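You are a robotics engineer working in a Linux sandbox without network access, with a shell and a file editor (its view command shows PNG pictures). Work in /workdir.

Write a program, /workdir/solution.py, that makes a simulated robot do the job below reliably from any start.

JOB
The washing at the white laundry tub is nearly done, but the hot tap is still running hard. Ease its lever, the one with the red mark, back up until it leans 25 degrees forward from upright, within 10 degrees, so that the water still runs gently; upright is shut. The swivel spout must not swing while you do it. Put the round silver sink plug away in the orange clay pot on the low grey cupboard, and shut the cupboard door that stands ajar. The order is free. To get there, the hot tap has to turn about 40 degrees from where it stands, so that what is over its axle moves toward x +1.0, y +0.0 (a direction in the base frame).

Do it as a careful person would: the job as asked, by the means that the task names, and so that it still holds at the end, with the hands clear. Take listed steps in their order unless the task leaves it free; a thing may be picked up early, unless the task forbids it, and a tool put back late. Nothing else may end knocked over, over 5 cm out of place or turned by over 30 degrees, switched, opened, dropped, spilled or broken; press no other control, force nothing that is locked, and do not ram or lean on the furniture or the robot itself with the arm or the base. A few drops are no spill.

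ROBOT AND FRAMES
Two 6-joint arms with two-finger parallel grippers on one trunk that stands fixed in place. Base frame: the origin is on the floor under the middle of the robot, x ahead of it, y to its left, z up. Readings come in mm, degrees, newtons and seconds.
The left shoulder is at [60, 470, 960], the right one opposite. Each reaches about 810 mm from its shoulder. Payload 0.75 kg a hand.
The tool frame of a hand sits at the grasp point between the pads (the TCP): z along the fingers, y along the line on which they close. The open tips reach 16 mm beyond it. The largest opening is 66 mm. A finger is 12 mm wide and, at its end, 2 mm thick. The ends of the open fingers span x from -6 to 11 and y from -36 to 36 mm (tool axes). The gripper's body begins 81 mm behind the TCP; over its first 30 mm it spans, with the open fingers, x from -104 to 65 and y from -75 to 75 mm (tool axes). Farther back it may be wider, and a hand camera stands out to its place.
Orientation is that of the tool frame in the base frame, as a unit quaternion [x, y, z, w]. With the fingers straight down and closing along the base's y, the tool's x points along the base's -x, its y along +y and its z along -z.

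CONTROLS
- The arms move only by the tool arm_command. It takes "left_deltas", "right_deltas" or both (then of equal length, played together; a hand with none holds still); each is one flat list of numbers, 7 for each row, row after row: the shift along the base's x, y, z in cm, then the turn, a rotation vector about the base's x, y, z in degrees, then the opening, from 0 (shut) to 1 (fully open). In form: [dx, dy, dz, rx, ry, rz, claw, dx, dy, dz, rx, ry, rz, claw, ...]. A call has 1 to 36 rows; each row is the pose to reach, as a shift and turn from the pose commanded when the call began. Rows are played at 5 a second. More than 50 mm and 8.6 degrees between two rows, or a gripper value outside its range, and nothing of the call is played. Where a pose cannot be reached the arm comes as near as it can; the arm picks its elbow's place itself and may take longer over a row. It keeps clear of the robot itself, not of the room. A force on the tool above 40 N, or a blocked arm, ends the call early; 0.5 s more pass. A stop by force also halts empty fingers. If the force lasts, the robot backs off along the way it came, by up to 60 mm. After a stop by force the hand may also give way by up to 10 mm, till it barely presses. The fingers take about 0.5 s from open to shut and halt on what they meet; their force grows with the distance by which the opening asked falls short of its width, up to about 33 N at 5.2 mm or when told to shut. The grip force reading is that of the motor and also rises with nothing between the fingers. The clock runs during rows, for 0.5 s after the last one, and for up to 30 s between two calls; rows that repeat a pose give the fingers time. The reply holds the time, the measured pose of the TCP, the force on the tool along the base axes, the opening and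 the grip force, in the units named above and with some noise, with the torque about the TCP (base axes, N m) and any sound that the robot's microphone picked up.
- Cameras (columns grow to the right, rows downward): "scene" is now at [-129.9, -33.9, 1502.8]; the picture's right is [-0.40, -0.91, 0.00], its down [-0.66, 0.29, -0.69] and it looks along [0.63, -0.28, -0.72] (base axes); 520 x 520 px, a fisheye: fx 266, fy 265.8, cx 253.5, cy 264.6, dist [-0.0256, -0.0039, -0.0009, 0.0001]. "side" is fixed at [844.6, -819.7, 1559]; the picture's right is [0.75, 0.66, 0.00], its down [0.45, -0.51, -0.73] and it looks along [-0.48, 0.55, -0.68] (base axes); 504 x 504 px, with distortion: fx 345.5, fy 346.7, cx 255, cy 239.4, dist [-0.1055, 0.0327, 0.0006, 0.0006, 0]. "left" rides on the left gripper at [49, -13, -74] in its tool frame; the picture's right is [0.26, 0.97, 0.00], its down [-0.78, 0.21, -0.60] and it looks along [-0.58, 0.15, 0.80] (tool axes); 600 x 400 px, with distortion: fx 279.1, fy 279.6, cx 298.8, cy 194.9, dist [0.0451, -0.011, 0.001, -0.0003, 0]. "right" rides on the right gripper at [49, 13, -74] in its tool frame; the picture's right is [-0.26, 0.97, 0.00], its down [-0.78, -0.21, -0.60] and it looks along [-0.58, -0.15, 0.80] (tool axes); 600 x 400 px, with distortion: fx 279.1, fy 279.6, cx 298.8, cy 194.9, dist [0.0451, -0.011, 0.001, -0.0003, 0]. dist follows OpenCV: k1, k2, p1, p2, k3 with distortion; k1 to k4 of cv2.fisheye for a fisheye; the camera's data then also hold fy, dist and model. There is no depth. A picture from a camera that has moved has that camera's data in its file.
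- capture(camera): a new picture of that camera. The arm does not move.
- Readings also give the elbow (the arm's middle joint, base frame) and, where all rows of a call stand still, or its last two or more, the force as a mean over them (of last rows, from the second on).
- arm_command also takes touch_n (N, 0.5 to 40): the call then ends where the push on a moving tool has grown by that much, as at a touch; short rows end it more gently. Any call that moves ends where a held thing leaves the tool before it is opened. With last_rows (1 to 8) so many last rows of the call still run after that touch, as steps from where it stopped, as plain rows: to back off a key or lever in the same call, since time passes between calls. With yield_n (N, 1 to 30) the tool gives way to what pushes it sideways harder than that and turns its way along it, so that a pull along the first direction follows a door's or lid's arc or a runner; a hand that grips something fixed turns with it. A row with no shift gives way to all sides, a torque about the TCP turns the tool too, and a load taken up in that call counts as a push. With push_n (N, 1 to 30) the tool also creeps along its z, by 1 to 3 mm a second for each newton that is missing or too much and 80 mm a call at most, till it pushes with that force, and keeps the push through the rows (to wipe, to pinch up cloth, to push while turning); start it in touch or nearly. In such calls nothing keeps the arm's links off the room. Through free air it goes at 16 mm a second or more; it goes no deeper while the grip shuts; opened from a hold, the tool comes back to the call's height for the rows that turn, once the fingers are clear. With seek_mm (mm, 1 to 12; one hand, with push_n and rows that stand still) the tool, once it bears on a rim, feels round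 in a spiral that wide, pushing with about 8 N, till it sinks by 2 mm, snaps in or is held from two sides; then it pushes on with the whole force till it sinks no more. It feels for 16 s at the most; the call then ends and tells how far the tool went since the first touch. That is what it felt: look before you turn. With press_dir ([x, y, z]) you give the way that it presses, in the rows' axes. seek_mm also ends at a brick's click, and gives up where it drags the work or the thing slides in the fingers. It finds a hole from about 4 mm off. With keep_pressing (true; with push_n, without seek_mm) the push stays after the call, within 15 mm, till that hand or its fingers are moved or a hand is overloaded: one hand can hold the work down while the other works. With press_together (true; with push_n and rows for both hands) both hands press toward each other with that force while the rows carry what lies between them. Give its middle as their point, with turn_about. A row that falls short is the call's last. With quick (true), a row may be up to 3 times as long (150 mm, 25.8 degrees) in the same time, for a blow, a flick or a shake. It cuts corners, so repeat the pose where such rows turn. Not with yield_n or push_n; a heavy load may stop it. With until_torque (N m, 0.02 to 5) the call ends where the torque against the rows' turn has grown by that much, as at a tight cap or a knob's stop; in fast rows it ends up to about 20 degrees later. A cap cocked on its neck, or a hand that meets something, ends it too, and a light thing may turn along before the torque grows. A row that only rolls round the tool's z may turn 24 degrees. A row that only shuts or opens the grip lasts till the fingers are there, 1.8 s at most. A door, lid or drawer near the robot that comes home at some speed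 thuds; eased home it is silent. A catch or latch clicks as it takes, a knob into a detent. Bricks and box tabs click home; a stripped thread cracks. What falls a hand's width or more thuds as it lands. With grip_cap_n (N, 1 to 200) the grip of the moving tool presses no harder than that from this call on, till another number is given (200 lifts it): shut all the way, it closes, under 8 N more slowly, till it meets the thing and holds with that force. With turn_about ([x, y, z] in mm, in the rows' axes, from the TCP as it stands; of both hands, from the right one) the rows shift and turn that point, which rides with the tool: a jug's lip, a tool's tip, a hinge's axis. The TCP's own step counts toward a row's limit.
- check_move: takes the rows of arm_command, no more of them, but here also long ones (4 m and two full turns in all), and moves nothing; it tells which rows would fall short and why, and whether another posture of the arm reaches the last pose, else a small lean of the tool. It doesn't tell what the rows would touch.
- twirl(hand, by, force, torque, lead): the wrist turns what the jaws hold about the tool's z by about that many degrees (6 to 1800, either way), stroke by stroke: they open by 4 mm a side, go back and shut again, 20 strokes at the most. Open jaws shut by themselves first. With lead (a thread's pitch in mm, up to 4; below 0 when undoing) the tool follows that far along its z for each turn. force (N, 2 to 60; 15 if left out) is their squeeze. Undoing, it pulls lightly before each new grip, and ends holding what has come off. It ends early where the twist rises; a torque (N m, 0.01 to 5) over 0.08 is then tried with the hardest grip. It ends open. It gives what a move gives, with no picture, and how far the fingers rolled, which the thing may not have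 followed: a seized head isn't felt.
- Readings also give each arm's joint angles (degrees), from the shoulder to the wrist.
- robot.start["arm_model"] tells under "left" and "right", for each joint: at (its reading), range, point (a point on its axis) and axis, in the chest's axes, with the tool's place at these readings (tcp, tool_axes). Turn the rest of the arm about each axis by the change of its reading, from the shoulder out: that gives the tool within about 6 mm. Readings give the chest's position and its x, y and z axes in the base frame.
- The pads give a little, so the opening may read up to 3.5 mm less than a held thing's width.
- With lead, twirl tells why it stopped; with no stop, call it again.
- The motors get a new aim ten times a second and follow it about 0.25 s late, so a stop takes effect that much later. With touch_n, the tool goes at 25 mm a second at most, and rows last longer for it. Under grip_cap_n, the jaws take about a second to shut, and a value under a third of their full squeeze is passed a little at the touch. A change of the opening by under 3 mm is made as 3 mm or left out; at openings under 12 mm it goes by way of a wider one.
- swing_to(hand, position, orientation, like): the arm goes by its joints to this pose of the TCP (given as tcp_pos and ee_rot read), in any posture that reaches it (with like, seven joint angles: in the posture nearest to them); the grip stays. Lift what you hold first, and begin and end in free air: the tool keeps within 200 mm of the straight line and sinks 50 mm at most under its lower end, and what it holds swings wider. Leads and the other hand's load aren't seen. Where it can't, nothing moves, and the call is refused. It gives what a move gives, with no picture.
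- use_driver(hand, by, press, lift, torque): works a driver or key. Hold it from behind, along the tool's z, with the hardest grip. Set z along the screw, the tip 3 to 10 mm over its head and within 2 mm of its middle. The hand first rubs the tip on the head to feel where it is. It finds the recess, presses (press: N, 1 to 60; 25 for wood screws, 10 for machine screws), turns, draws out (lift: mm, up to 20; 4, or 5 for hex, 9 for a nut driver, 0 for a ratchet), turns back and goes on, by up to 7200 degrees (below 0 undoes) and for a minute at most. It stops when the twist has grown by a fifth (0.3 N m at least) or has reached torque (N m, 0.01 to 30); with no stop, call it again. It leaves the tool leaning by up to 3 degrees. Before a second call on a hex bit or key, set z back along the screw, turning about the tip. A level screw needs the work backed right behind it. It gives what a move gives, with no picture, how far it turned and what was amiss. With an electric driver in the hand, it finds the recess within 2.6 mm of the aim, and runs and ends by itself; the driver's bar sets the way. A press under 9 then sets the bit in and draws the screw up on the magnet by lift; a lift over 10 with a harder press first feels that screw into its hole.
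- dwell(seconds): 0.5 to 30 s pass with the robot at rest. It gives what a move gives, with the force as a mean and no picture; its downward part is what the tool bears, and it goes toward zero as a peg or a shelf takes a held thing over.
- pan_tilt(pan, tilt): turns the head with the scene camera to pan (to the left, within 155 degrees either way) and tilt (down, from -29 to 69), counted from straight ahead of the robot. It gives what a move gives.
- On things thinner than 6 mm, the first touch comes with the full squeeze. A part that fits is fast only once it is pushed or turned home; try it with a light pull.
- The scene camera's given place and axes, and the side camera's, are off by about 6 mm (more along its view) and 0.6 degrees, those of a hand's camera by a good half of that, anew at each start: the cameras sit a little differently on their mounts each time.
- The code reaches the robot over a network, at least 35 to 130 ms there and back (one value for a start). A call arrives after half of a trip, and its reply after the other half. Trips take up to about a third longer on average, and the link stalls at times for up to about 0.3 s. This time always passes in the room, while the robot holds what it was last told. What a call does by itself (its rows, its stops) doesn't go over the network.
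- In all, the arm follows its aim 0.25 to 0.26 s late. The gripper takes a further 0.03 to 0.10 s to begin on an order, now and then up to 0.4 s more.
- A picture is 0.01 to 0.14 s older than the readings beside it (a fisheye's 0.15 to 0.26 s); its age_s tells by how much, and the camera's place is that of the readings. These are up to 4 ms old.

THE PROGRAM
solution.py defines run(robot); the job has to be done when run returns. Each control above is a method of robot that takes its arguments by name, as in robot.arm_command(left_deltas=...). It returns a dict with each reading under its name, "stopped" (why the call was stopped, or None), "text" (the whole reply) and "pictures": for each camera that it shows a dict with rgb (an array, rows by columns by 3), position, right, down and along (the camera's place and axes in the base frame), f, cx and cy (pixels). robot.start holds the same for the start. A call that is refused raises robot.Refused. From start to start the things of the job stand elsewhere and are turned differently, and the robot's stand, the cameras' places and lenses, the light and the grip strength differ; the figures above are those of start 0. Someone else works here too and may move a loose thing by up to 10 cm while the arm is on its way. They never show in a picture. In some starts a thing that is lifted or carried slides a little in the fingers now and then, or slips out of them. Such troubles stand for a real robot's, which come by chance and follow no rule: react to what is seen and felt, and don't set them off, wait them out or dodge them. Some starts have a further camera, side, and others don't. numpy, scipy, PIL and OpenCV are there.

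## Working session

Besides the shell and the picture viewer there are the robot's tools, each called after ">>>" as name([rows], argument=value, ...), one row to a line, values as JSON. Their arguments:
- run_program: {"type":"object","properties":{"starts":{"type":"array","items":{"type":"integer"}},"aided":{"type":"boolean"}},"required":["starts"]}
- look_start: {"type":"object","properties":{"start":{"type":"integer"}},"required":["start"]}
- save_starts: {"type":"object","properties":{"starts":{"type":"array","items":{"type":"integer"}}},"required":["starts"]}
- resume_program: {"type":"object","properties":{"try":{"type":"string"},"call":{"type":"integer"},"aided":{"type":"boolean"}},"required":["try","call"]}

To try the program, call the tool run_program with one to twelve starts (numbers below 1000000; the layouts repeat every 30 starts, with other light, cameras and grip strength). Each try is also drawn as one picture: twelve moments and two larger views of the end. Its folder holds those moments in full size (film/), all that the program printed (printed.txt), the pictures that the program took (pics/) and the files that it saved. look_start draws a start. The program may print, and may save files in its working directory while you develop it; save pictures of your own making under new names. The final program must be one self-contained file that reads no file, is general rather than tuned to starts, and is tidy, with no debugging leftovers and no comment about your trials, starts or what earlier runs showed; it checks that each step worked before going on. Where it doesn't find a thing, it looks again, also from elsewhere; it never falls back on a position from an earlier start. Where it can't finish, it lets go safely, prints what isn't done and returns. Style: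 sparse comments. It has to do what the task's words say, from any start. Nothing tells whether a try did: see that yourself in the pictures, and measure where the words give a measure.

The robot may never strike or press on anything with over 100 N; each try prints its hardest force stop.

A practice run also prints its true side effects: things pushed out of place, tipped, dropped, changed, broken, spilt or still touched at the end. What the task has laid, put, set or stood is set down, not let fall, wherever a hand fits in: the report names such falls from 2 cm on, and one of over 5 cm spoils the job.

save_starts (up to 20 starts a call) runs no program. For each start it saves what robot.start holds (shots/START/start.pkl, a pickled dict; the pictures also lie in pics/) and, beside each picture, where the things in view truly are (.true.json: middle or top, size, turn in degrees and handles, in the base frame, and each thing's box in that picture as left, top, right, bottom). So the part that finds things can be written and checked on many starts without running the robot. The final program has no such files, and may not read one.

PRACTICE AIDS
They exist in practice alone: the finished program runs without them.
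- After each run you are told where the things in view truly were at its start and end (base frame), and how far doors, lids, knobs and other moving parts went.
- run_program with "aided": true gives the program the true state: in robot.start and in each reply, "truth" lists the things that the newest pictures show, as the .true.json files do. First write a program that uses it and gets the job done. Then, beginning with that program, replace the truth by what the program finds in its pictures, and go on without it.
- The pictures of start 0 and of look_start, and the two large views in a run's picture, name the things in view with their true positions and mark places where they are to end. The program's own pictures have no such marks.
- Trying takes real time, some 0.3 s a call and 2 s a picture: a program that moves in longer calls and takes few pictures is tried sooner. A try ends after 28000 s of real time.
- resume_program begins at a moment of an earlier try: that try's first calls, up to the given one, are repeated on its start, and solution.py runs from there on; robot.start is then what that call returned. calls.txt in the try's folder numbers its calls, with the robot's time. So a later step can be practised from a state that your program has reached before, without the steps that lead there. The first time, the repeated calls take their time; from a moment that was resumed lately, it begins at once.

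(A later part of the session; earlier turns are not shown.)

```bash
cd /workdir; ls -la . dev runs; wc -l dev/*.py
```

```text
.:
total 36
drwxr-xr-x  7 agent agent 4096 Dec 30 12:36 .
drwxr-xr-x 22 root  root  4096 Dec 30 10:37 ..
drwxr-xr-x  2 agent agent 4096 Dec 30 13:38 dev
drwxr-xr-x  2 agent agent 4096 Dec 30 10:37 pics
drwxr-xr-x  7 agent agent 4096 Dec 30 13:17 runs
drwxr-xr-x 22 agent agent 4096 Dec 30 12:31 shots
-rw-r--r--  1 agent agent 6536 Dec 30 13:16 solution.py
drwxr-xr-x  3 agent agent 4096 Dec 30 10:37 start0

dev:
total 7340
drwxr-xr-x 2 agent agent    4096 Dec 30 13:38 .
drwxr-xr-x 7 agent agent    4096 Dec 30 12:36 ..
-rw-r--r-- 1 agent agent    2319 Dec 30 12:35 base.py
-rw-r--r-- 1 agent agent    1214 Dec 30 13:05 g1.py
-rw-r--r-- 1 agent agent    1151 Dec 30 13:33 g2.py
-rw-r--r-- 1 agent agent    3227 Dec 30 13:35 g3.py
-rw-r--r-- 1 agent agent    1228 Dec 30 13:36 g4.py
-rw-r--r-- 1 agent agent    2051 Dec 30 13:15 id1.py
-rw-r--r-- 1 agent agent    1306 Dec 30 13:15 id1b.py
-rw-r--r-- 1 agent agent    1914 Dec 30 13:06 kin.py
-rw-r--r-- 1 agent agent     787 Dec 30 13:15 lg.py
-rw-r--r-- 1 agent agent 1954888 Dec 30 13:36 m1.png
-rw-r--r-- 1 agent agent 3403441 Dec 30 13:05 m2.png
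-rw-r--r-- 1 agent agent 2043241 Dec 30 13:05 m3.png
-rw-r--r-- 1 agent agent     927 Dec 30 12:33 mont.py
-rw-r--r-- 1 agent agent    1152 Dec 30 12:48 ov1.py
-rw-r--r-- 1 agent agent   13490 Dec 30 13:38 p1_head.py
-rw-r--r-- 1 agent agent    5764 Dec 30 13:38 p2_plugsee.py
-rw-r--r-- 1 agent agent     680 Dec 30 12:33 summ.py
-rw-r--r-- 1 agent agent     984 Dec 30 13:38 t1.py
-rw-r--r-- 1 agent agent    1245 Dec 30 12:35 x1.py
-rw-r--r-- 1 agent agent    2800 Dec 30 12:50 x2.py
-rw-r--r-- 1 agent agent    1971 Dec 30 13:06 x3.py
-rw-r--r-- 1 agent agent    1813 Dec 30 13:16 x4.py
-rw-r--r-- 1 agent agent    1683 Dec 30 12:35 x_common.py
-rw-r--r-- 1 agent agent     490 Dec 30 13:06 x_rec.py

runs:
total 28
drwxr-xr-x 7 agent agent 4096 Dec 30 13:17 .
drwxr-xr-x 7 agent agent 4096 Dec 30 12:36 ..
drwxr-xr-x 4 agent agent 4096 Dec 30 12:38 002_start0
drwxr-xr-x 4 agent agent 4096 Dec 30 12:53 003_start2
drwxr-xr-x 4 agent agent 4096 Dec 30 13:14 004_start3
drwxr-xr-x 4 agent agent 4096 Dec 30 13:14 004_start4
drwxr-xr-x 4 agent agent 4096 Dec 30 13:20 005_start6
   59 dev/base.py
   21 dev/g1.py
   25 dev/g2.py
   68 dev/g3.py
   25 dev/g4.py
   42 dev/id1.py
   29 dev/id1b.py
   38 dev/kin.py
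   19 dev/lg.py
   18 dev/mont.py
   24 dev/ov1.py
  293 dev/p1_head.py
  119 dev/p2_plugsee.py
   11 dev/summ.py
   15 dev/t1.py
   24 dev/x1.py
   46 dev/x2.py
   30 dev/x3.py
   25 dev/x4.py
   35 dev/x_common.py
   14 dev/x_rec.py
  980 total
```

```bash
cd /workdir; cat dev/p1_head.py
```

```text
"""Ease the hot tap back, shut the cupboard door, and put the sink plug into the clay pot.

The arms' readings are a few degrees off the truth, so every target is measured by the camera of the
hand that is to touch it, again and again as the hand comes nearer. Units are mm, degrees and newtons.
"""
import copy

import cv2
import numpy as np
from scipy.optimize import least_squares
from scipy.spatial.transform import Rotation as Rot

UP = np.array([0.0, 0.0, 1.0])


class Failed(Exception):
    """A step cannot be finished."""


# ---------------------------------------------------------------- geometry

def unit(v):
    v = np.asarray(v, float)
    return v / np.linalg.norm(v, axis=-1, keepdims=True)


def turn(rotvec):
    return Rot.from_rotvec(rotvec, degrees=True).as_matrix()


def turn_between(start, end):
    return Rot.from_matrix(end @ start.T).as_rotvec(degrees=True)


def heading(v):
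    return np.degrees(np.arctan2(v[1], v[0]))


def toward(yaw, rise=0.0):
    a, e = np.radians(yaw), np.radians(rise)
    return np.stack(np.broadcast_arrays(np.cos(a) * np.cos(e), np.sin(a) * np.cos(e), np.sin(e)), -1)


def aim(yaw, dip, roll=0.0):
    """Tool axes for fingers that head along yaw and point down by dip; roll 0 has the camera below."""
    level = np.array([[0, 0, 1.0], [0, 1, 0], [-1, 0, 0]])
    return Rot.from_euler("ZYX", [yaw, dip, roll], degrees=True).as_matrix() @ level


def sample(image, uv, outside=0.0):
    flat = np.ascontiguousarray(uv, np.float32).reshape(-1, 2)
    rows = -(-len(flat) // 1024)
    grid = np.resize(flat, (rows, 1024, 2))
    out = cv2.remap(image, grid, None, cv2.INTER_LINEAR, borderValue=(outside,) * 4)
    return out.reshape((-1,) + image.shape[2:])[:len(flat)].reshape(uv.shape[:-1] + image.shape[2:])


def blur(image, sigma):
    return cv2.GaussianBlur(np.asarray(image, np.float32), (0, 0), sigma)


def climb(score, centre, spread, first=2000, rounds=10):
    """Maximise a score that takes many guesses at once: a wide random scan, then ever narrower ones."""
    rng = np.random.default_rng(0)
    spread = np.asarray(spread, float)
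    guesses = centre + spread * rng.uniform(-1, 1, (first, len(spread)))
    values = np.concatenate([score(part) for part in np.array_split(guesses, first // 400 + 1)])
    for k in range(rounds):
        keep = np.argsort(-values)[:max(2, 12 - 2 * k)]
        guesses, values = guesses[keep], values[keep]
        near = guesses[rng.integers(len(keep), size=300)]
        near = near + spread * 0.2 * 0.72**k * rng.normal(size=near.shape)
        guesses, values = np.vstack([guesses, near]), np.r_[values, score(near)]
    return guesses[values.argmax()], values.max()


class View:
    """A picture with its camera."""

    def __init__(self, picture):
        self.rgb = np.asarray(picture["rgb"], np.float32)
        self.pos = np.array(picture["position"], float)
        self.R = Rot.from_matrix(np.array([picture[k] for k in ("right", "down", "along")], float).T).as_matrix()
        self.focal = np.array([picture["f"], picture.get("fy", picture["f"])], float)
        self.centre = np.array([picture["cx"], picture["cy"]], float)
        self.dist = np.array(picture.get("dist", np.zeros(5)), float)
        self.fisheye = picture.get("model") == "fisheye"
        self.clear = np.ones(self.rgb.shape[:2], np.float32)

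    def moved(self, rotvec, about, shift=0.0):
        view = copy.copy(self)
        view.R, view.pos = turn(rotvec) @ self.R, about + turn(rotvec) @ (self.pos - about) + shift
        return view

    def project(self, points):
        x, y, z = np.moveaxis((np.asarray(points) - self.pos) @ self.R, -1, 0)
        d = self.dist
        if self.fisheye:
            r = np.hypot(x, y) + 1e-9
            t = np.arctan2(r, z)
            scale = t * np.polyval(np.r_[d[3::-1], 1], t * t) / r
            return np.stack([x * scale, y * scale], -1) * self.focal + self.centre
        x, y = x / np.maximum(z, 1), y / np.maximum(z, 1)
        r2 = np.minimum(x * x + y * y, 3.0)
        scale = 1 + r2 * (d[0] + r2 * (d[1] + r2 * d[4])) + 2 * d[2] * y + 2 * d[3] * x
        return np.stack([x * scale + d[3] * r2, y * scale + d[2] * r2], -1) * self.focal + self.centre

    def rays(self, uv):
        flat = ((np.asarray(uv, float) - self.centre) / self.focal).reshape(-1, 1, 2)
        undistort = cv2.fisheye.undistortPoints if self.fisheye else cv2.undistortPoints
        xy = undistort(flat, np.eye(3), self.dist).reshape(-1, 2)
        return unit(np.c_[xy, np.ones(len(xy))] @ self.R.T).reshape(np.shape(uv)[:-1] + (3,))

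    def on_level(self, uv, z):
        d = self.rays(uv)
        return self.pos + d * (z - self.pos[2]) / d[..., 2:]


# ---------------------------------------------------------------- the arms

class Chain:
    """Kinematics of one arm, from the model that the robot gives."""

    def __init__(self, start, side):
        m = start["arm_model"][side]
        chest, axes = np.array(start["chest position"], float), np.array(start["chest axes"], float).T
        self.used = [i for i, a in enumerate(m["axis"]) if np.linalg.norm(a) > 0.5]
        self.zero = np.array(m["at"], float)[self.used]
        self.limits = np.array(m["range"], float)[self.used]
        self.points = np.array(m["point"], float)[self.used] @ axes.T + chest
        self.axes = unit(np.array(m["axis"], float)[self.used] @ axes.T)
        self.tcp = axes @ m["tcp"] + chest
        self.tool = Rot.from_matrix(axes @ np.array(m["tool_axes"], float).T).as_matrix()
        self.shoulder = self.points[1]
        self.span = np.linalg.norm(self.points[2] - self.shoulder) + np.linalg.norm(self.points[4] - self.points[2])
        self.hand_length = np.linalg.norm(self.tcp - self.points[4])

    def forward(self, q):
        R, t, points, axes = np.eye(3), np.zeros(3), [], []
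        for step, point, axis in zip(turn(self.axes * (q - self.zero)[:, None]), self.points, self.axes):
            points.append(R @ point + t)
            axes.append(R @ axis)
            t = t + R @ (point - step @ point)
            R = R @ step
        pos = R @ self.tcp + t
        jacobian = np.radians(np.vstack([np.cross(axes, pos - np.array(points)).T, 200 * np.array(axes).T]))
        return pos, R @ self.tool, jacobian

    def inverse(self, pos, R, q):
        """The joint angles near q that give a tool pose, or None."""
        for _ in range(60):
            p, M, J = self.forward(q)
            miss = np.r_[pos - p, 200 * np.radians(turn_between(M, R))]
            if np.linalg.norm(miss) < 0.05:
                return q
            step = np.linalg.solve(J.T @ J + 0.005 * np.eye(6), J.T @ miss)
            q = np.clip(q + step * min(1, 15 / np.abs(step).max()), *self.limits.T)
        return None

    def spare_reach(self, pos, R):
        return self.span - np.linalg.norm(pos - self.hand_length * R[:, 2] - self.shoulder)


# A finger's tip in tool axes, from the pad's middle line outward, and how its edges run back from there.
TIP_Z, TIP_X, TIP_THICK = 16.0, (-1.45, 8.5), 2.0
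INNER_EDGE, OUTER_EDGE = np.array([-0.35, 0.094, -1]), np.array([0.206, 0.41, -1])


def finger_corners(width, back):
    """Corners of both fingers' cross-sections at these distances behind the tips."""
    back = np.asarray(back, float)[:, None]
    xs = TIP_X[0] + INNER_EDGE[0] * back, TIP_X[1] + OUTER_EDGE[0] * back + np.clip(back - 55, 0, 5)
    ys = width / 2 + INNER_EDGE[1] * back, width / 2 + TIP_THICK + OUTER_EDGE[1] * np.minimum(back, 65)
    one = np.vstack([np.hstack([x, y, TIP_Z - back]) for x in xs for y in ys])
    return one, one * [1, -1, 1]


class Hand:
    """One arm. Each joint stays put until its command has crossed a band of friction; moves allow for that."""

    BAND = np.array([0.15, 1.05, 0.35, 0.15, 0.25, 0.15])
    SAG = np.array([0, -1.6, -0.3, 0, 0, 0])

    def __init__(self, robot, side):
        self.robot, self.side = robot, side
        self.chain = Chain(robot.start, side)
        self.claw, self.slack = 1.0, np.zeros(6)
        self.lens_error = np.zeros(3)
        self.read(robot.start)
        camera = View(robot.start["pictures"][side])
        self.lens = self.R.T @ (camera.pos - self.pos)

    def read(self, reply):
        self.pos = np.array(reply[self.side + "_tcp_pos"], float)
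        self.R = Rot.from_quat(reply[self.side + "_ee_rot"]).as_matrix()
        self.q = np.array(reply[self.side + "_joint angles"], float)[self.chain.used]
        self.force = np.array(reply[self.side + "_contact_force"], float)
        self.width, self.stopped, self.text = reply[self.side + "_width"], reply["stopped"], reply["text"]

    def posture(self, pos, R, wrist=1):
        """Joint angles for a pose, elbow up, with the wrist bent down (1) or up (-1); None if out of reach."""
        waist = heading(pos - self.chain.hand_length * R[:, 2] - self.chain.shoulder) * np.sign(self.chain.axes[0, 2])
        for roll in (0, -150, 150):
            q = self.chain.inverse(pos, R, np.array([waist, 20, 80, 0, 50 * wrist, roll], float))
            if q is not None and q[2] > 15 and abs(q[3]) < 120 and q[4] * wrist > 0:
                return q
        return None

    def plan(self, pos, R, step):
        shift, spin = pos - self.pos, turn_between(self.R, R)
        p, M, _ = self.chain.forward(self.q)
        count = int(max(np.linalg.norm(shift) / step, np.linalg.norm(spin) / 6)) + 1
        path = [self.q]
        for k in np.arange(1, count + 1) / count:
            q = self.chain.inverse(p + k * shift, turn(k * spin) @ M, path[-1])
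            if q is None or np.abs(q - path[-1]).max() > 30:
                return None
            path.append(q)
        return path[1:]

    def play(self, path, **options):
        slack, last, rows = self.slack, self.q, []
        p0, R0, _ = self.chain.forward(self.q + self.SAG + slack)
        for q in path:
            slack, last = np.clip(slack + 20 * (q - last), -self.BAND, self.BAND), q
            p, R, _ = self.chain.forward(q + self.SAG + slack)
            rows += [*(p - p0) / 10, *turn_between(R0, R), self.claw]
        self.read(self.robot.arm_command(**{self.side + "_deltas": [float(v) for v in rows]}, **options))
        self.slack = np.zeros(6) if self.stopped else np.clip(slack + 0.5 * (last - self.q), -self.BAND, self.BAND)

    def move(self, pos, R=None, step=18.0, within=5.0, **options):
        """Go in a straight line, `step` a row, and correct what is left. False if the move was stopped."""
        R = self.R if R is None else R
        for _ in range(5):
            path = self.plan(np.asarray(pos, float), R, step)
            if path is None:
                raise Failed(f"the {self.side} hand cannot reach {np.round(pos).tolist()}")
            self.play(path[:34] + [path[:34][-1]], **options)
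            if self.stopped:
                return False
            if np.linalg.norm(pos - self.pos) < within and np.linalg.norm(turn_between(self.R, R)) < 1.5:
                break
            step = min(step, 10.0)
        return True

    def swing(self, pos, R, wrist=1):
        """Go through free air by the joints, into the posture with this bend of the wrist."""
        q = self.posture(np.asarray(pos, float), R, wrist)
        if q is None:
            raise Failed(f"the {self.side} hand cannot reach {np.round(pos).tolist()}")
        like = np.zeros(7)
        like[self.chain.used] = q
        self.read(self.robot.swing_to(hand=self.side, position=[float(v) for v in pos],
                                      orientation=Rot.from_matrix(R).as_quat().tolist(), like=like.tolist()))
        self.slack = np.clip(q - self.q - self.SAG, -self.BAND, self.BAND)

    def set_claw(self, claw, **options):
        self.claw = claw
        self.play([self.q] * 3, **options)

    def look(self):
        """A picture from the hand, its camera's place corrected and its own fingers masked."""
        view = View(self.robot.capture(camera=self.side)["pictures"][self.side])
        view.pos = view.pos + self.R @ self.lens_error
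        view.tcp = self.pos
        for corners in finger_corners(self.width, [0, 30, 55, 60, 68]):
            outline = cv2.convexHull(view.project(self.pos + corners @ self.R.T).astype(np.int32))
            cv2.fillConvexPoly(view.clear, outline, 0)
        view.clear = cv2.erode(view.clear, np.ones((9, 9)))
        return view

    def calibrate(self, view):
        """Find where the camera truly sits on the hand, from the outline of the dark open fingers."""
        run = np.linspace(0.12, 0.88, 12)[:, None]
        low, high = (np.array([x, self.width / 2, TIP_Z]) for x in TIP_X)
        out = high + [0, TIP_THICK, 0]
        edges = np.array([low + 35 * INNER_EDGE * (1 - run), low + (high - low) * run, out + 35 * OUTER_EDGE * run])
        edges = self.pos + np.vstack([edges, edges * [1, -1, 1]]) @ self.R.T
        uv = view.project(edges)
        normal = unit(uv[:, -1:] - uv[:, :1])[..., ::-1] * [1, -1] * np.repeat([1, -1], 3)[:, None, None]
        shade = np.log(blur(view.rgb.max(2), 1.0) + 40)

        def score(errors):
            at = view.project(edges - (errors @ self.R.T)[:, None, None])
            rise = sum(sample(shade, at + k * normal) - sample(shade, at - k * normal) for k in (1.0, 3.0))
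            return np.tanh(rise).mean((1, 2))

        error, fit = climb(score, np.zeros(3), [9, 9, 11], first=6000, rounds=12)
        if fit > 0.4:
            self.lens_error = self.lens_error + error
        return fit > 0.4
```

```bash
cd /workdir; cat dev/p2_plugsee.py; cat dev/x_rec.py dev/lg.py dev/mont.py
```

```text
# ---------------------------------------------------------------- seeing the pot and the plug

POT_HEIGHT, POT_RADIUS, POT_MOUTH = 115.0, 62.0, 55.5
POT_FLOOR_Z, POT_FLOOR_RADIUS = 8.0, 33.5
POT_LEVELS = np.array([0, 20, 40, 60, 80, 92, 115.0])
POT_OUTSIDE = np.array([39.5, 43.5, 47.5, 51.5, 55.5, 61, POT_RADIUS])
PLUG_RADIUS, PLUG_RIM_Z, KNOB_Z, KNOB_RADIUS = 34.0, 4.0, 23.0, 9.0
CIRCLE = toward(np.arange(0, 360, 5.0))


def off_outline(view, rays, foot, levels, radii):
    """How far rays pass outside a round upright thing that stands at foot."""
    reach = (foot[2] + levels - view.pos[2]) / np.minimum(rays[:, 2:], -0.05)
    across = view.pos[:2] + rays[:, None, :2] * reach[..., None] - foot[:2]
    return ((np.linalg.norm(across, axis=-1) - radii) * np.abs(rays[:, 2:]) ** 0.5).min(1)


def clay_blobs(view):
    """Outline pixels and area of each clay-coloured patch, largest first."""
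    r, g, b = np.moveaxis(blur(view.rgb, 0.8), -1, 0)
    clay = ((r - g) / (r + g + 20) > 0.125) & (g > 0.95 * b) & (view.clear > 0)
    clay = cv2.morphologyEx(clay.astype(np.uint8), cv2.MORPH_OPEN, np.ones((3, 3)))
    inner = cv2.erode(view.clear, np.ones((5, 5)), borderValue=0)
    contours = sorted(cv2.findContours(clay, cv2.RETR_EXTERNAL, cv2.CHAIN_APPROX_NONE)[0], key=cv2.contourArea)
    for contour in contours[:-5:-1]:
        uv = contour[:, 0]
        free = uv[inner[uv[:, 1], uv[:, 0]] > 0]
        if cv2.contourArea(contour) > 300 and len(free) > 50:
            outward = unit(free - uv.mean(0))
            yield (free + 0.5 * outward)[::len(free) // 200 + 1], uv.mean(0), cv2.contourArea(contour)


def find_pot(view, guess=None):
    """The middle of the pot's foot, from its outline and its size; None if no patch has its shape."""
    best, most = None, 0
    for outline, middle, area in clay_blobs(view):
        rays = view.rays(outline)
        starts = [view.pos + view.rays(middle) * view.focal[0] * 118 / area**0.5 - UP * POT_HEIGHT / 2]
        starts += [] if guess is None else [guess]
        for start in starts:
            def misses(foot):
                return off_outline(view, rays, foot, POT_LEVELS, POT_OUTSIDE)

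            foot = least_squares(misses, start, loss="soft_l1", f_scale=2.0).x
            foot = least_squares(misses, foot, loss="cauchy", f_scale=1.0).x
            distance = np.linalg.norm(foot - view.pos)
            share = np.mean(np.abs(misses(foot)) < 1.5 + distance / 250)
            seen = area / (view.focal[0] * 118 / distance) ** 2
            if share > 0.6 and seen > 0.25 and distance < 1500 and share * area > most:
                best, most = foot, share * area
    return best


def level_by_pot(view, foot):
    """The turn that sets the view upright and the pot's foot then, from the rim and the dark ring round its floor."""
    shade = np.log(blur(view.rgb[..., 0], 1.2) + 20)

    def ring(shifts):
        centres = (foot + UP * POT_FLOOR_Z + np.c_[shifts, np.zeros(len(shifts))])[:, None]
        inside, on = (sample(shade, view.project(centres + CIRCLE * (POT_FLOOR_RADIUS + d))) for d in (-4, 0))
        return np.tanh(5 * (inside - on)).mean(1)

    shift, fit = climb(ring, np.zeros(2), [15, 15])
    if fit < 0.4:
        return None
    rim = foot + UP * POT_HEIGHT
    axis = unit(rim - foot - UP * POT_FLOOR_Z - np.r_[shift, 0])
    return np.degrees(np.cross(axis, UP))


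def plug_candidates(view, top_z, near, radius):
    """Places on the cupboard's top where a bright disc of the plug's size shows, the likeliest first."""
    cell = 2.0
    steps = np.arange(-radius, radius + 1, cell)
    grid = np.stack(np.broadcast_arrays(near[0] + steps[None], near[1] + steps[:, None], top_z + PLUG_RIM_Z), -1)
    uv = view.project(grid)
    rgb, clear = sample(view.rgb, uv), cv2.erode(sample(view.clear, uv), np.ones((3, 3)))
    shade = np.log(blur(rgb.min(2), 0.8) + 30)
    gx, gy = (cv2.Sobel(shade, cv2.CV_32F, *d) / 8 for d in ((1, 0), (0, 1)))
    weight = clear / np.hypot(np.hypot(gx, gy), 0.02)
    y, x = np.mgrid[-22:23, -22:23] * cell
    r = np.hypot(x, y) + 1e-6
    ring = np.exp(-0.5 * ((r - PLUG_RADIUS) / 1.5) ** 2)
    ring /= ring.sum()
    votes = cv2.filter2D(gx * weight, -1, -ring * x / r) + cv2.filter2D(gy * weight, -1, -ring * y / r)
    peaks = np.argwhere((votes == cv2.dilate(votes, np.ones((15, 15)))) & (votes > 0.25))
    peaks = sorted(peaks, key=lambda p: -votes[tuple(p)])[:4]
    return [grid[tuple(p)] - UP * PLUG_RIM_Z for p in peaks]


def fit_plug(view, foot):
    """Fit the rim of a plug that lies near foot: its foot, and the share of the rim that was found."""
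    shade = blur(view.rgb.min(2), 0.8)
    for window in (7.0, 3.5, 2.0):
        radii = PLUG_RADIUS + np.linspace(-window, window, 41)
        uv = view.project(foot + UP * PLUG_RIM_Z + CIRCLE[:, None] * radii[:, None])
        fall = -np.gradient(sample(shade, uv), radii, axis=1)
        pixel = np.linalg.norm(foot - view.pos) / view.focal[0]
        usable = (sample(view.clear, uv).min(1) > 0.99) & (fall.max(1) * pixel > 2.5)
        if usable.sum() < 20:
            return foot, 0.0
        rays = view.rays(uv[np.arange(len(uv)), fall.argmax(1)][usable])

        def misses(at):
            return off_outline(view, rays, at, np.array([PLUG_RIM_Z]), PLUG_RADIUS)

        foot = least_squares(misses, foot, loss="cauchy", f_scale=0.7).x
    return foot, np.sum(np.abs(misses(foot)) < 0.6 + 0.6 * pixel) / len(CIRCLE)


def find_plug(view, top_z, near, radius):
    best, most = None, 0.45
    for guess in plug_candidates(view, top_z, near, radius):
        foot, share = fit_plug(view, guess)
        if share > most and abs(foot[2] - top_z) < 15 + 0.06 * np.linalg.norm(foot - view.pos):
            best, most = foot, share
    return best


LOG = []
class Rec:
    def __init__(self, robot):
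        self._r = robot; self.start = robot.start; self.Refused = robot.Refused; self.tag = ''
        LOG.append(('start', {}, robot.start, ''))
    def __getattr__(self, name):
        f = getattr(self._r, name)
        def g(**kw):
            r = f(**kw); LOG.append((name, kw, r, self.tag)); return r
        return g
def dump():
    pickle.dump(LOG, open('log.pkl', 'wb'))
def truth(r):
    return {t['name']: t for t in r['truth']}
import sys,glob,pickle,cv2,numpy as np
sys.path.insert(0,'/workdir/dev')
from base import *
from mont import mont
def load(n,s='*'):
    d=sorted(glob.glob(f'/workdir/runs/{n:03d}_start{s}'))[0]
    return pickle.load(open(d+'/log.pkl','rb'))
def snaps(n):
    out={};last=None
    for tag,r in load(n):
        if 'left_tcp_pos' in r: last=r
        if tag.startswith('snap'):
            for c,p in r['pictures'].items():
                p=dict(p);p['state']=last;p['cam']=c;p['truth']=r.get('truth')
                out[tag[5:]]=p
    return out
if __name__=='__main__':
    S=snaps(int(sys.argv[1])); cols,w=int(sys.argv[2]),int(sys.argv[3]); tags=sys.argv[4:] or list(S)
    mont([np.ascontiguousarray(S[t]['rgb'][...,::-1]) for t in tags],'/workdir/dev/m1.png',cols,w,labels=tags)
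import sys,cv2,numpy as np
def mont(files,out,cols,w,h=None,labels=None):
    ims=[]
    for i,f in enumerate(files):
        im=cv2.imread(f) if isinstance(f,str) else f
        if im is None: im=np.zeros((10,10,3),np.uint8)
        hh=h or int(w*im.shape[0]/im.shape[1])
        im=cv2.resize(im,(w,hh),interpolation=cv2.INTER_AREA if w<im.shape[1] else cv2.INTER_CUBIC)
        if labels: cv2.putText(im,str(labels[i]),(5,18),0,0.6,(0,255,255),2)
        ims.append(im)
    H=max(i.shape[0] for i in ims)
    ims=[np.pad(i,((0,H-i.shape[0]),(0,0),(0,0))) for i in ims]
    while len(ims)%cols: ims.append(np.zeros_like(ims[0]))
    cv2.imwrite(out,np.vstack([np.hstack(ims[i:i+cols]) for i in range(0,len(ims),cols)]))
if __name__=='__main__':
    out,cols,w=sys.argv[1],int(sys.argv[2]),int(sys.argv[3])
    fs=sys.argv[4:]
    mont(fs,out,cols,w,labels=[ '/'.join(f.replace('/pics','').split('/')[-2:])[:-4] for f in fs])
```

View /workdir/start0/pics/000_scene.png

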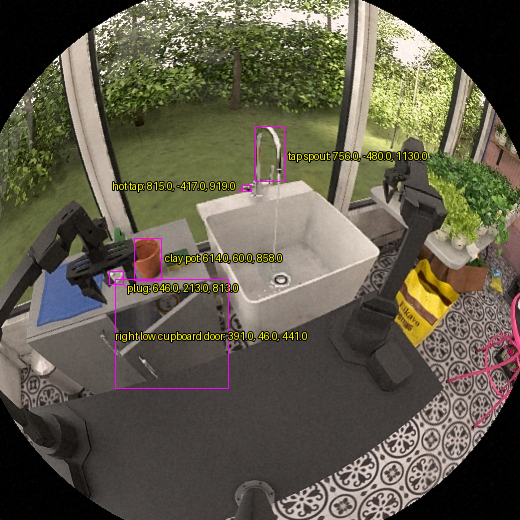

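View /workdir/start0/pics/000_side.png

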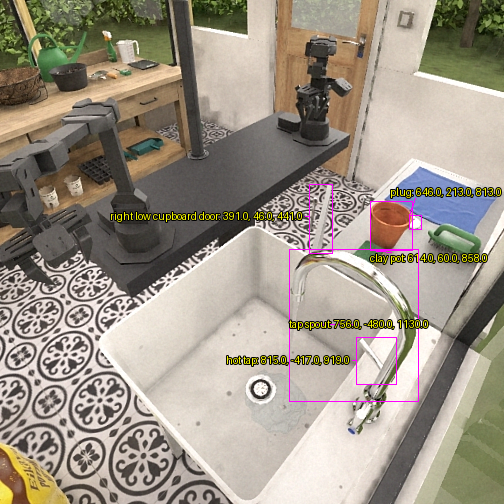

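```bash
cd /workdir; cat shots/0/pics/000_scene.true.json 2>/dev/null | head -120; ls shots/0 shots/0/pics; cat dev/x4.py
```

```text
{"time_s": 0.0, "things": [{"name": "hot tap", "centre": [815.0, -417.0, 919.0], "handles": [[775.0, -408.0, 938.0]], "moves": "turns", "axis": [0.0, -1.0, 0.0], "pivot": [834.0, -439.0, 910.0], "now": 65.0, "shut_open": [0.0, 85.0], "box": [242, 185, 251, 191]}, {"name": "plug", "centre": [646.0, 213.0, 813.0], "size": [68.0, 68.0, 27.0], "yaw": -54.0, "tilt": 0, "foot_top_z": [800.0, 827.0], "handles": [[646.0, 213.0, 822.0]], "box": [109, 271, 123, 284]}, {"name": "clay pot", "centre": [614.0, 60.0, 858.0], "size": [124.0, 124.0, 116.0], "yaw": 180.0, "tilt": 0, "foot_top_z": [800.0, 915.0], "box": [134, 238, 161, 280]}, {"name": "right low cupboard door", "centre": [391.0, 46.0, 441.0], "handles": [[284.0, 164.0, 670.0]], "moves": "turns", "axis": [0.0, 0.0, 1.0], "pivot": [467.0, -139.0, 440.0], "now": 25.0, "shut_open": [0.0, 108.0], "box": [115, 279, 228, 388]}, {"name": "tap spout", "centre": [756.0, -480.0, 1130.0], "handles": [[644.0, -480.0, 1093.0]], "moves": "turns", "axis": [0.0, 0.0, 1.0], "pivot": [834.0, -480.0, 950.0], "now": 0.0, "shut_open": [0.0, 60.0], "box": [255, 126, 284, 181]}]}shots/0:
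pics
start.pkl

shots/0/pics:
000_left.json
000_left.png
000_left.true.json
000_right.json
000_right.png
000_right.true.json
000_scene.json
000_scene.png
000_scene.true.json
000_side.json
000_side.png
000_side.true.json
def run(robot):
    robot = Rec(robot)
    try:
        for side, p0, R0, like in (('left', [560, 190, 900], aim(-18, 64, 180), [30, 40, 0, 70, -10, 50, -165]), ('left', [600, 80, 1000], aim(-25, 58, 180), [35, 40, 0, 40, 0, 70, -168])):
            ch = Chain(robot.start, side)
            q, e = ch.inverse(np.array(p0, float), R0, np.array(like)[ch.used]); print(side, q.round(1), e)
            like = np.zeros(7); like[ch.used] = q
            if p0[2] < 950: robot.swing_to(hand=side, position=[500, 220, 1050], orientation=Rot.from_matrix(R0).as_quat().tolist(), like=like.tolist())
            else: robot.swing_to(hand=side, position=[540, 200, 1020], orientation=Rot.from_matrix(R0).as_quat().tolist(), like=like.tolist())
            r = robot.swing_to(hand=side, position=p0, orientation=Rot.from_matrix(R0).as_quat().tolist(), like=like.tolist())
            robot.capture(camera=side)
            cp, cR = np.array(p0, float), R0
            sg = np.array([.4, -1, 1, .5, .7, .5])
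            for k, (s, n) in enumerate([(.3, 1)] * 12 + [(0, 3)] + [(-.3, 1)] * 12 + [(0, 3), (4, 10), (0, 3), (-4, 10), (0, 3), (4, 2), (0, 3), (-4, 2), (0, 3)]):
                rows = []
                for i in range(1, n + 1):
                    tp, tR, _ = ch.forward(q + sg * s * i / n)
                    rows.append([*((tp - cp) / 10), *Rot.from_matrix(tR @ cR.T).as_rotvec(degrees=True), 1])
                q = q + sg * s
                r = robot.arm_command(**{side + '_deltas': [float(x) for row in rows for x in row]})
                cp, cR = tp, tR
                qm, _ = ch.inverse(np.array(r[side + '_tcp_pos']), Rot.from_quat(r[side + '_ee_rot']).as_matrix(), q)
                print(s, n, r['t'], (q - qm).round(2), r[side + '_contact_force'], r['stopped'] or '')
    finally:
        dump()
```

```bash
cd /workdir; cat dev/g3.py; cat dev/g4.py; cat dev/t1.py; cat runs/005_start6/printed.txt | tail -5; ls runs/005_start6 runs/005_start6/pics
```

```text
from lg import *
from scipy.optimize import least_squares
from scipy.ndimage import map_coordinates
np.set_printoptions(linewidth=200,precision=2,suppress=True)
def toolcam(p,st,side):
    R=Rot.from_quat(st[side+'_ee_rot']).as_matrix();t=np.array(st[side+'_tcp_pos'])
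    c=Cam(p);c.pos=R.T@(c.pos-t);c.R=R.T@c.R;return c
data=[]
for s in range(20):
    d=pickle.load(open(f'../shots/{s}/start.pkl','rb'))
    for side in('left','right'):
        p=d['pictures'][side];c=toolcam(p,d,side)
        g=cv2.GaussianBlur(np.log(p['rgb'].max(2).astype(np.float32)+20),(0,0),.8)
        data.append((s,side,c,g))
print([ (round(x[2].K[0,0]),round(x[2].K[0,2]),round(x[2].K[1,2])) for x in data[::4]])
# geometry: x_lo, x_hi at tip, slope lo, outer edge dx/dz, dy/dz, tip thickness, tip z
def edges(G,sg,w=33):
    xl,xh,sl,sh,sy,th,toe=G
    A=np.array([xl,sg*w,16]);B=np.array([xh,sg*w,16]);C=np.array([xh,sg*(w+th),16])
    return [(A+[-sl*35,sg*toe*35,-35],A),(A,B),(C,C+[sh*35,sg*sy*35,-35])]
def pts(c,G,off):
    P=[];N=[]
    for sg in(-1,1):
        for (a,b),n in zip(edges(G,sg),(14,8,14)):
            t=np.linspace(.12,.88,n)[:,None]
            uv=c.project(a+(b-a)*t-off);tn=unit(uv[-1]-uv[0]);P.append(uv);N.append(np.tile(sg*np.array([tn[1],-tn[0]]),(n,1)))
    return np.vstack(P),np.vstack(N)
G=np.array([-2.,8.,.17,.22,.3,2.,.04])
offs=[]
for s,side,c,g in data:
    gx,gy=cv2.Sobel(g,5,1,0)/8,cv2.Sobel(g,5,0,1)/8
    best=(-9,None)
    for ox in np.arange(-8,8.1,1):
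      for oy in np.arange(-8,8.1,1):
        for oz in np.arange(-9,9.1,3):
            o=np.array([ox,oy,oz])
            if (ox+oy)%2: continue
            P,N=pts(c,G,o)
            v=(map_coordinates(g,(P+4*N)[:,::-1].T,order=1)-map_coordinates(g,(P-4*N)[:,::-1].T,order=1)).clip(-.5,.5).mean()
            if v>best[0]:best=(v,o)
    offs.append(best[1])
offs=np.array(offs,float)
for it,rad in enumerate((8,6,5,4,3,3,3)):
    obs=[]
    for (s,side,c,g),o in zip(data,offs):
        P,N=pts(c,G,o);t=np.arange(-rad,rad+.1,.25)
        pr=map_coordinates(np.exp(g),(P[:,None]+N[:,None]*t[:,None])[...,::-1].reshape(-1,2).T,order=1).reshape(len(P),-1)
        dd=np.gradient(pr,axis=1);k=dd.argmax(1);obs.append((P+N*t[k][:,None],N,dd.max(1)>1))
    free=[0,1,2,3,4,6]
    def res(x):
        r=[];GG=G.copy();GG[free]=x[:6]
        for i,((s,side,c,g),(Q,N,ok)) in enumerate(zip(data,obs)):
            P,_=pts(c,GG,x[6+3*i:9+3*i]);r.append(((P-Q)*N).sum(1)*ok)
        return np.r_[np.concatenate(r),x[6:]/3]
    x=np.r_[G[free],offs.ravel()]
    r0=res(x);J=np.array([(res(x+np.eye(len(x))[k]*1e-3)-r0)/1e-3 for k in range(len(x))]).T
    dx=np.zeros(len(x))
    for _ in range(10):
        w=1/(1+((r0+J@dx)/1.0)**2);w[-120:]=1
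        dx=-np.linalg.solve(J.T@(J*w[:,None])+1e-6*np.eye(len(x)),J.T@(w*r0))
    x=x+dx;G[free]=x[:6];offs=x[6:].reshape(-1,3);print(G.round(3).tolist(),np.median(np.abs(res(x))))
print(offs.mean(0),offs.std(0));print(offs[:16].reshape(-1,6))
ims=[]
for (s,side,c,g),o in list(zip(data,offs))[:6]:
    im=cv2.resize(c.rgb[60:260,130:470,::-1],None,fx=2,fy=2)
    for p in pts(c,G,o)[0]: cv2.circle(im,tuple(((p-[130,60])*2+.5).round().astype(int)),1,(0,0,255),-1)
    ims.append(im)
mont(ims,'m1.png',3,500)
from lg import *
S=snaps(3)
def toolcam(p,side):
    st=p['state'];R=Rot.from_quat(st[side+'_ee_rot']).as_matrix();t=np.array(st[side+'_tcp_pos'])
    c=Cam(p);c.pos=R.T@(c.pos-t);c.R=R.T@c.R;return c
ims=[]
for tag in ('claw0.25',):
    p=S[tag];c=toolcam(p,'left');w=p['state']['left_width'];c.pos=c.pos+[-.82,-1.08,-2.16]
    s=6
    Z,X=np.meshgrid(np.arange(-90,30,1/s),np.arange(-40,50,1/s))
    uv=c.project(np.stack([X,w/2+.094*(16-Z),Z],-1)).astype(np.float32)
    im=cv2.remap(p['rgb'][...,::-1],uv[...,0],uv[...,1],cv2.INTER_CUBIC)
    im=(255*(im/255.)**.55).astype(np.uint8)
    for z in range(-90,30,10):
        cv2.line(im,((z+90)*s,0),((z+90)*s,999),(0,255,255),1);cv2.putText(im,str(z),((z+90)*s+2,12),0,.4,(0,0,255))
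    for x in range(-40,50,10):
        cv2.line(im,(0,(x+40)*s),(999,(x+40)*s),(0,255,255),1);cv2.putText(im,str(x),(2,(x+40)*s-2),0,.4,(0,0,255))
    ims.append(im)
L=load(5)
for name,kw,r,_ in L:
    if name=='capture': ims.append(np.ascontiguousarray(r['pictures']['left']['rgb'][...,::-1]))
L=load(4,4)
for name,kw,r,_ in L:
    if name=='capture' and 'left' in r['pictures']: ims.append(np.ascontiguousarray(r['pictures']['left']['rgb'][...,::-1]))
mont(ims,'/workdir/dev/m1.png',2,720)
import pickle,json,time
exec(open('p1_head.py').read());exec(open('p2_plugsee.py').read())
np.set_printoptions(linewidth=200,precision=1,suppress=True)
class Fake:
    def __init__(s,d): s.start=d
    def capture(s,camera): return s.start
for s in range(20):
    d=pickle.load(open(f'../shots/{s}/start.pkl','rb'))
    T={t['name']:t for t in json.load(open(f'../shots/{s}/pics/000_left.true.json'))['things']}
    h=Hand(Fake(d),'left');t0=time.time();ok=h.calibrate(h.look());v=h.look();t1=time.time()
    r=Hand(Fake(d),'right');ok2=r.calibrate(r.look())
    pot=find_pot(v);tp=np.array(T['clay pot']['centre'])-[0,0,58];tq=np.array(T['plug']['centre'])-[0,0,13]
    plug=find_plug(v,pot[2],pot,350) if pot is not None else None
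    sp=find_pot(View(d['pictures']['scene']))
    print(s,ok,h.lens_error,ok2,r.lens_error,'pot',None if pot is None else pot-tp,'plug',None if plug is None else plug-tq,'scene pot',None if sp is None else sp-tp,round(t1-t0,2),round(time.time()-t1,2))
0 3 75.7 [-0.03 -0.65 -0.4  -0.47 -0.33  0.23] [-10.7, 6.6, -0.2] 
4 2 76.8 [ 0.22 -2.84 -0.62  0.3   0.84 -0.05] [28.6, -22.9, 4.1] 
0 3 78.0 [ 0.18 -2.77 -0.73  0.37  0.74 -0.09] [27.9, -22.6, 4.0] 
-4 2 79.1 [-0.12 -0.35 -0.99 -0.16 -0.28 -0.28] [-25.9, 20.6, -7.3] 
0 3 80.3 [-0.08 -0.56 -0.61 -0.22 -0.19 -0.11] [-23.5, 17.5, -5.3] 
runs/005_start6:
calls.txt
film
film.png
log.pkl
pics
printed.txt
solution.py

runs/005_start6/pics:
000_left.json
000_left.png
000_right.json
000_right.png
000_scene.json
000_scene.png
000_side.json
000_side.png
003_left.json
003_left.png
048_left.json
048_left.png
```

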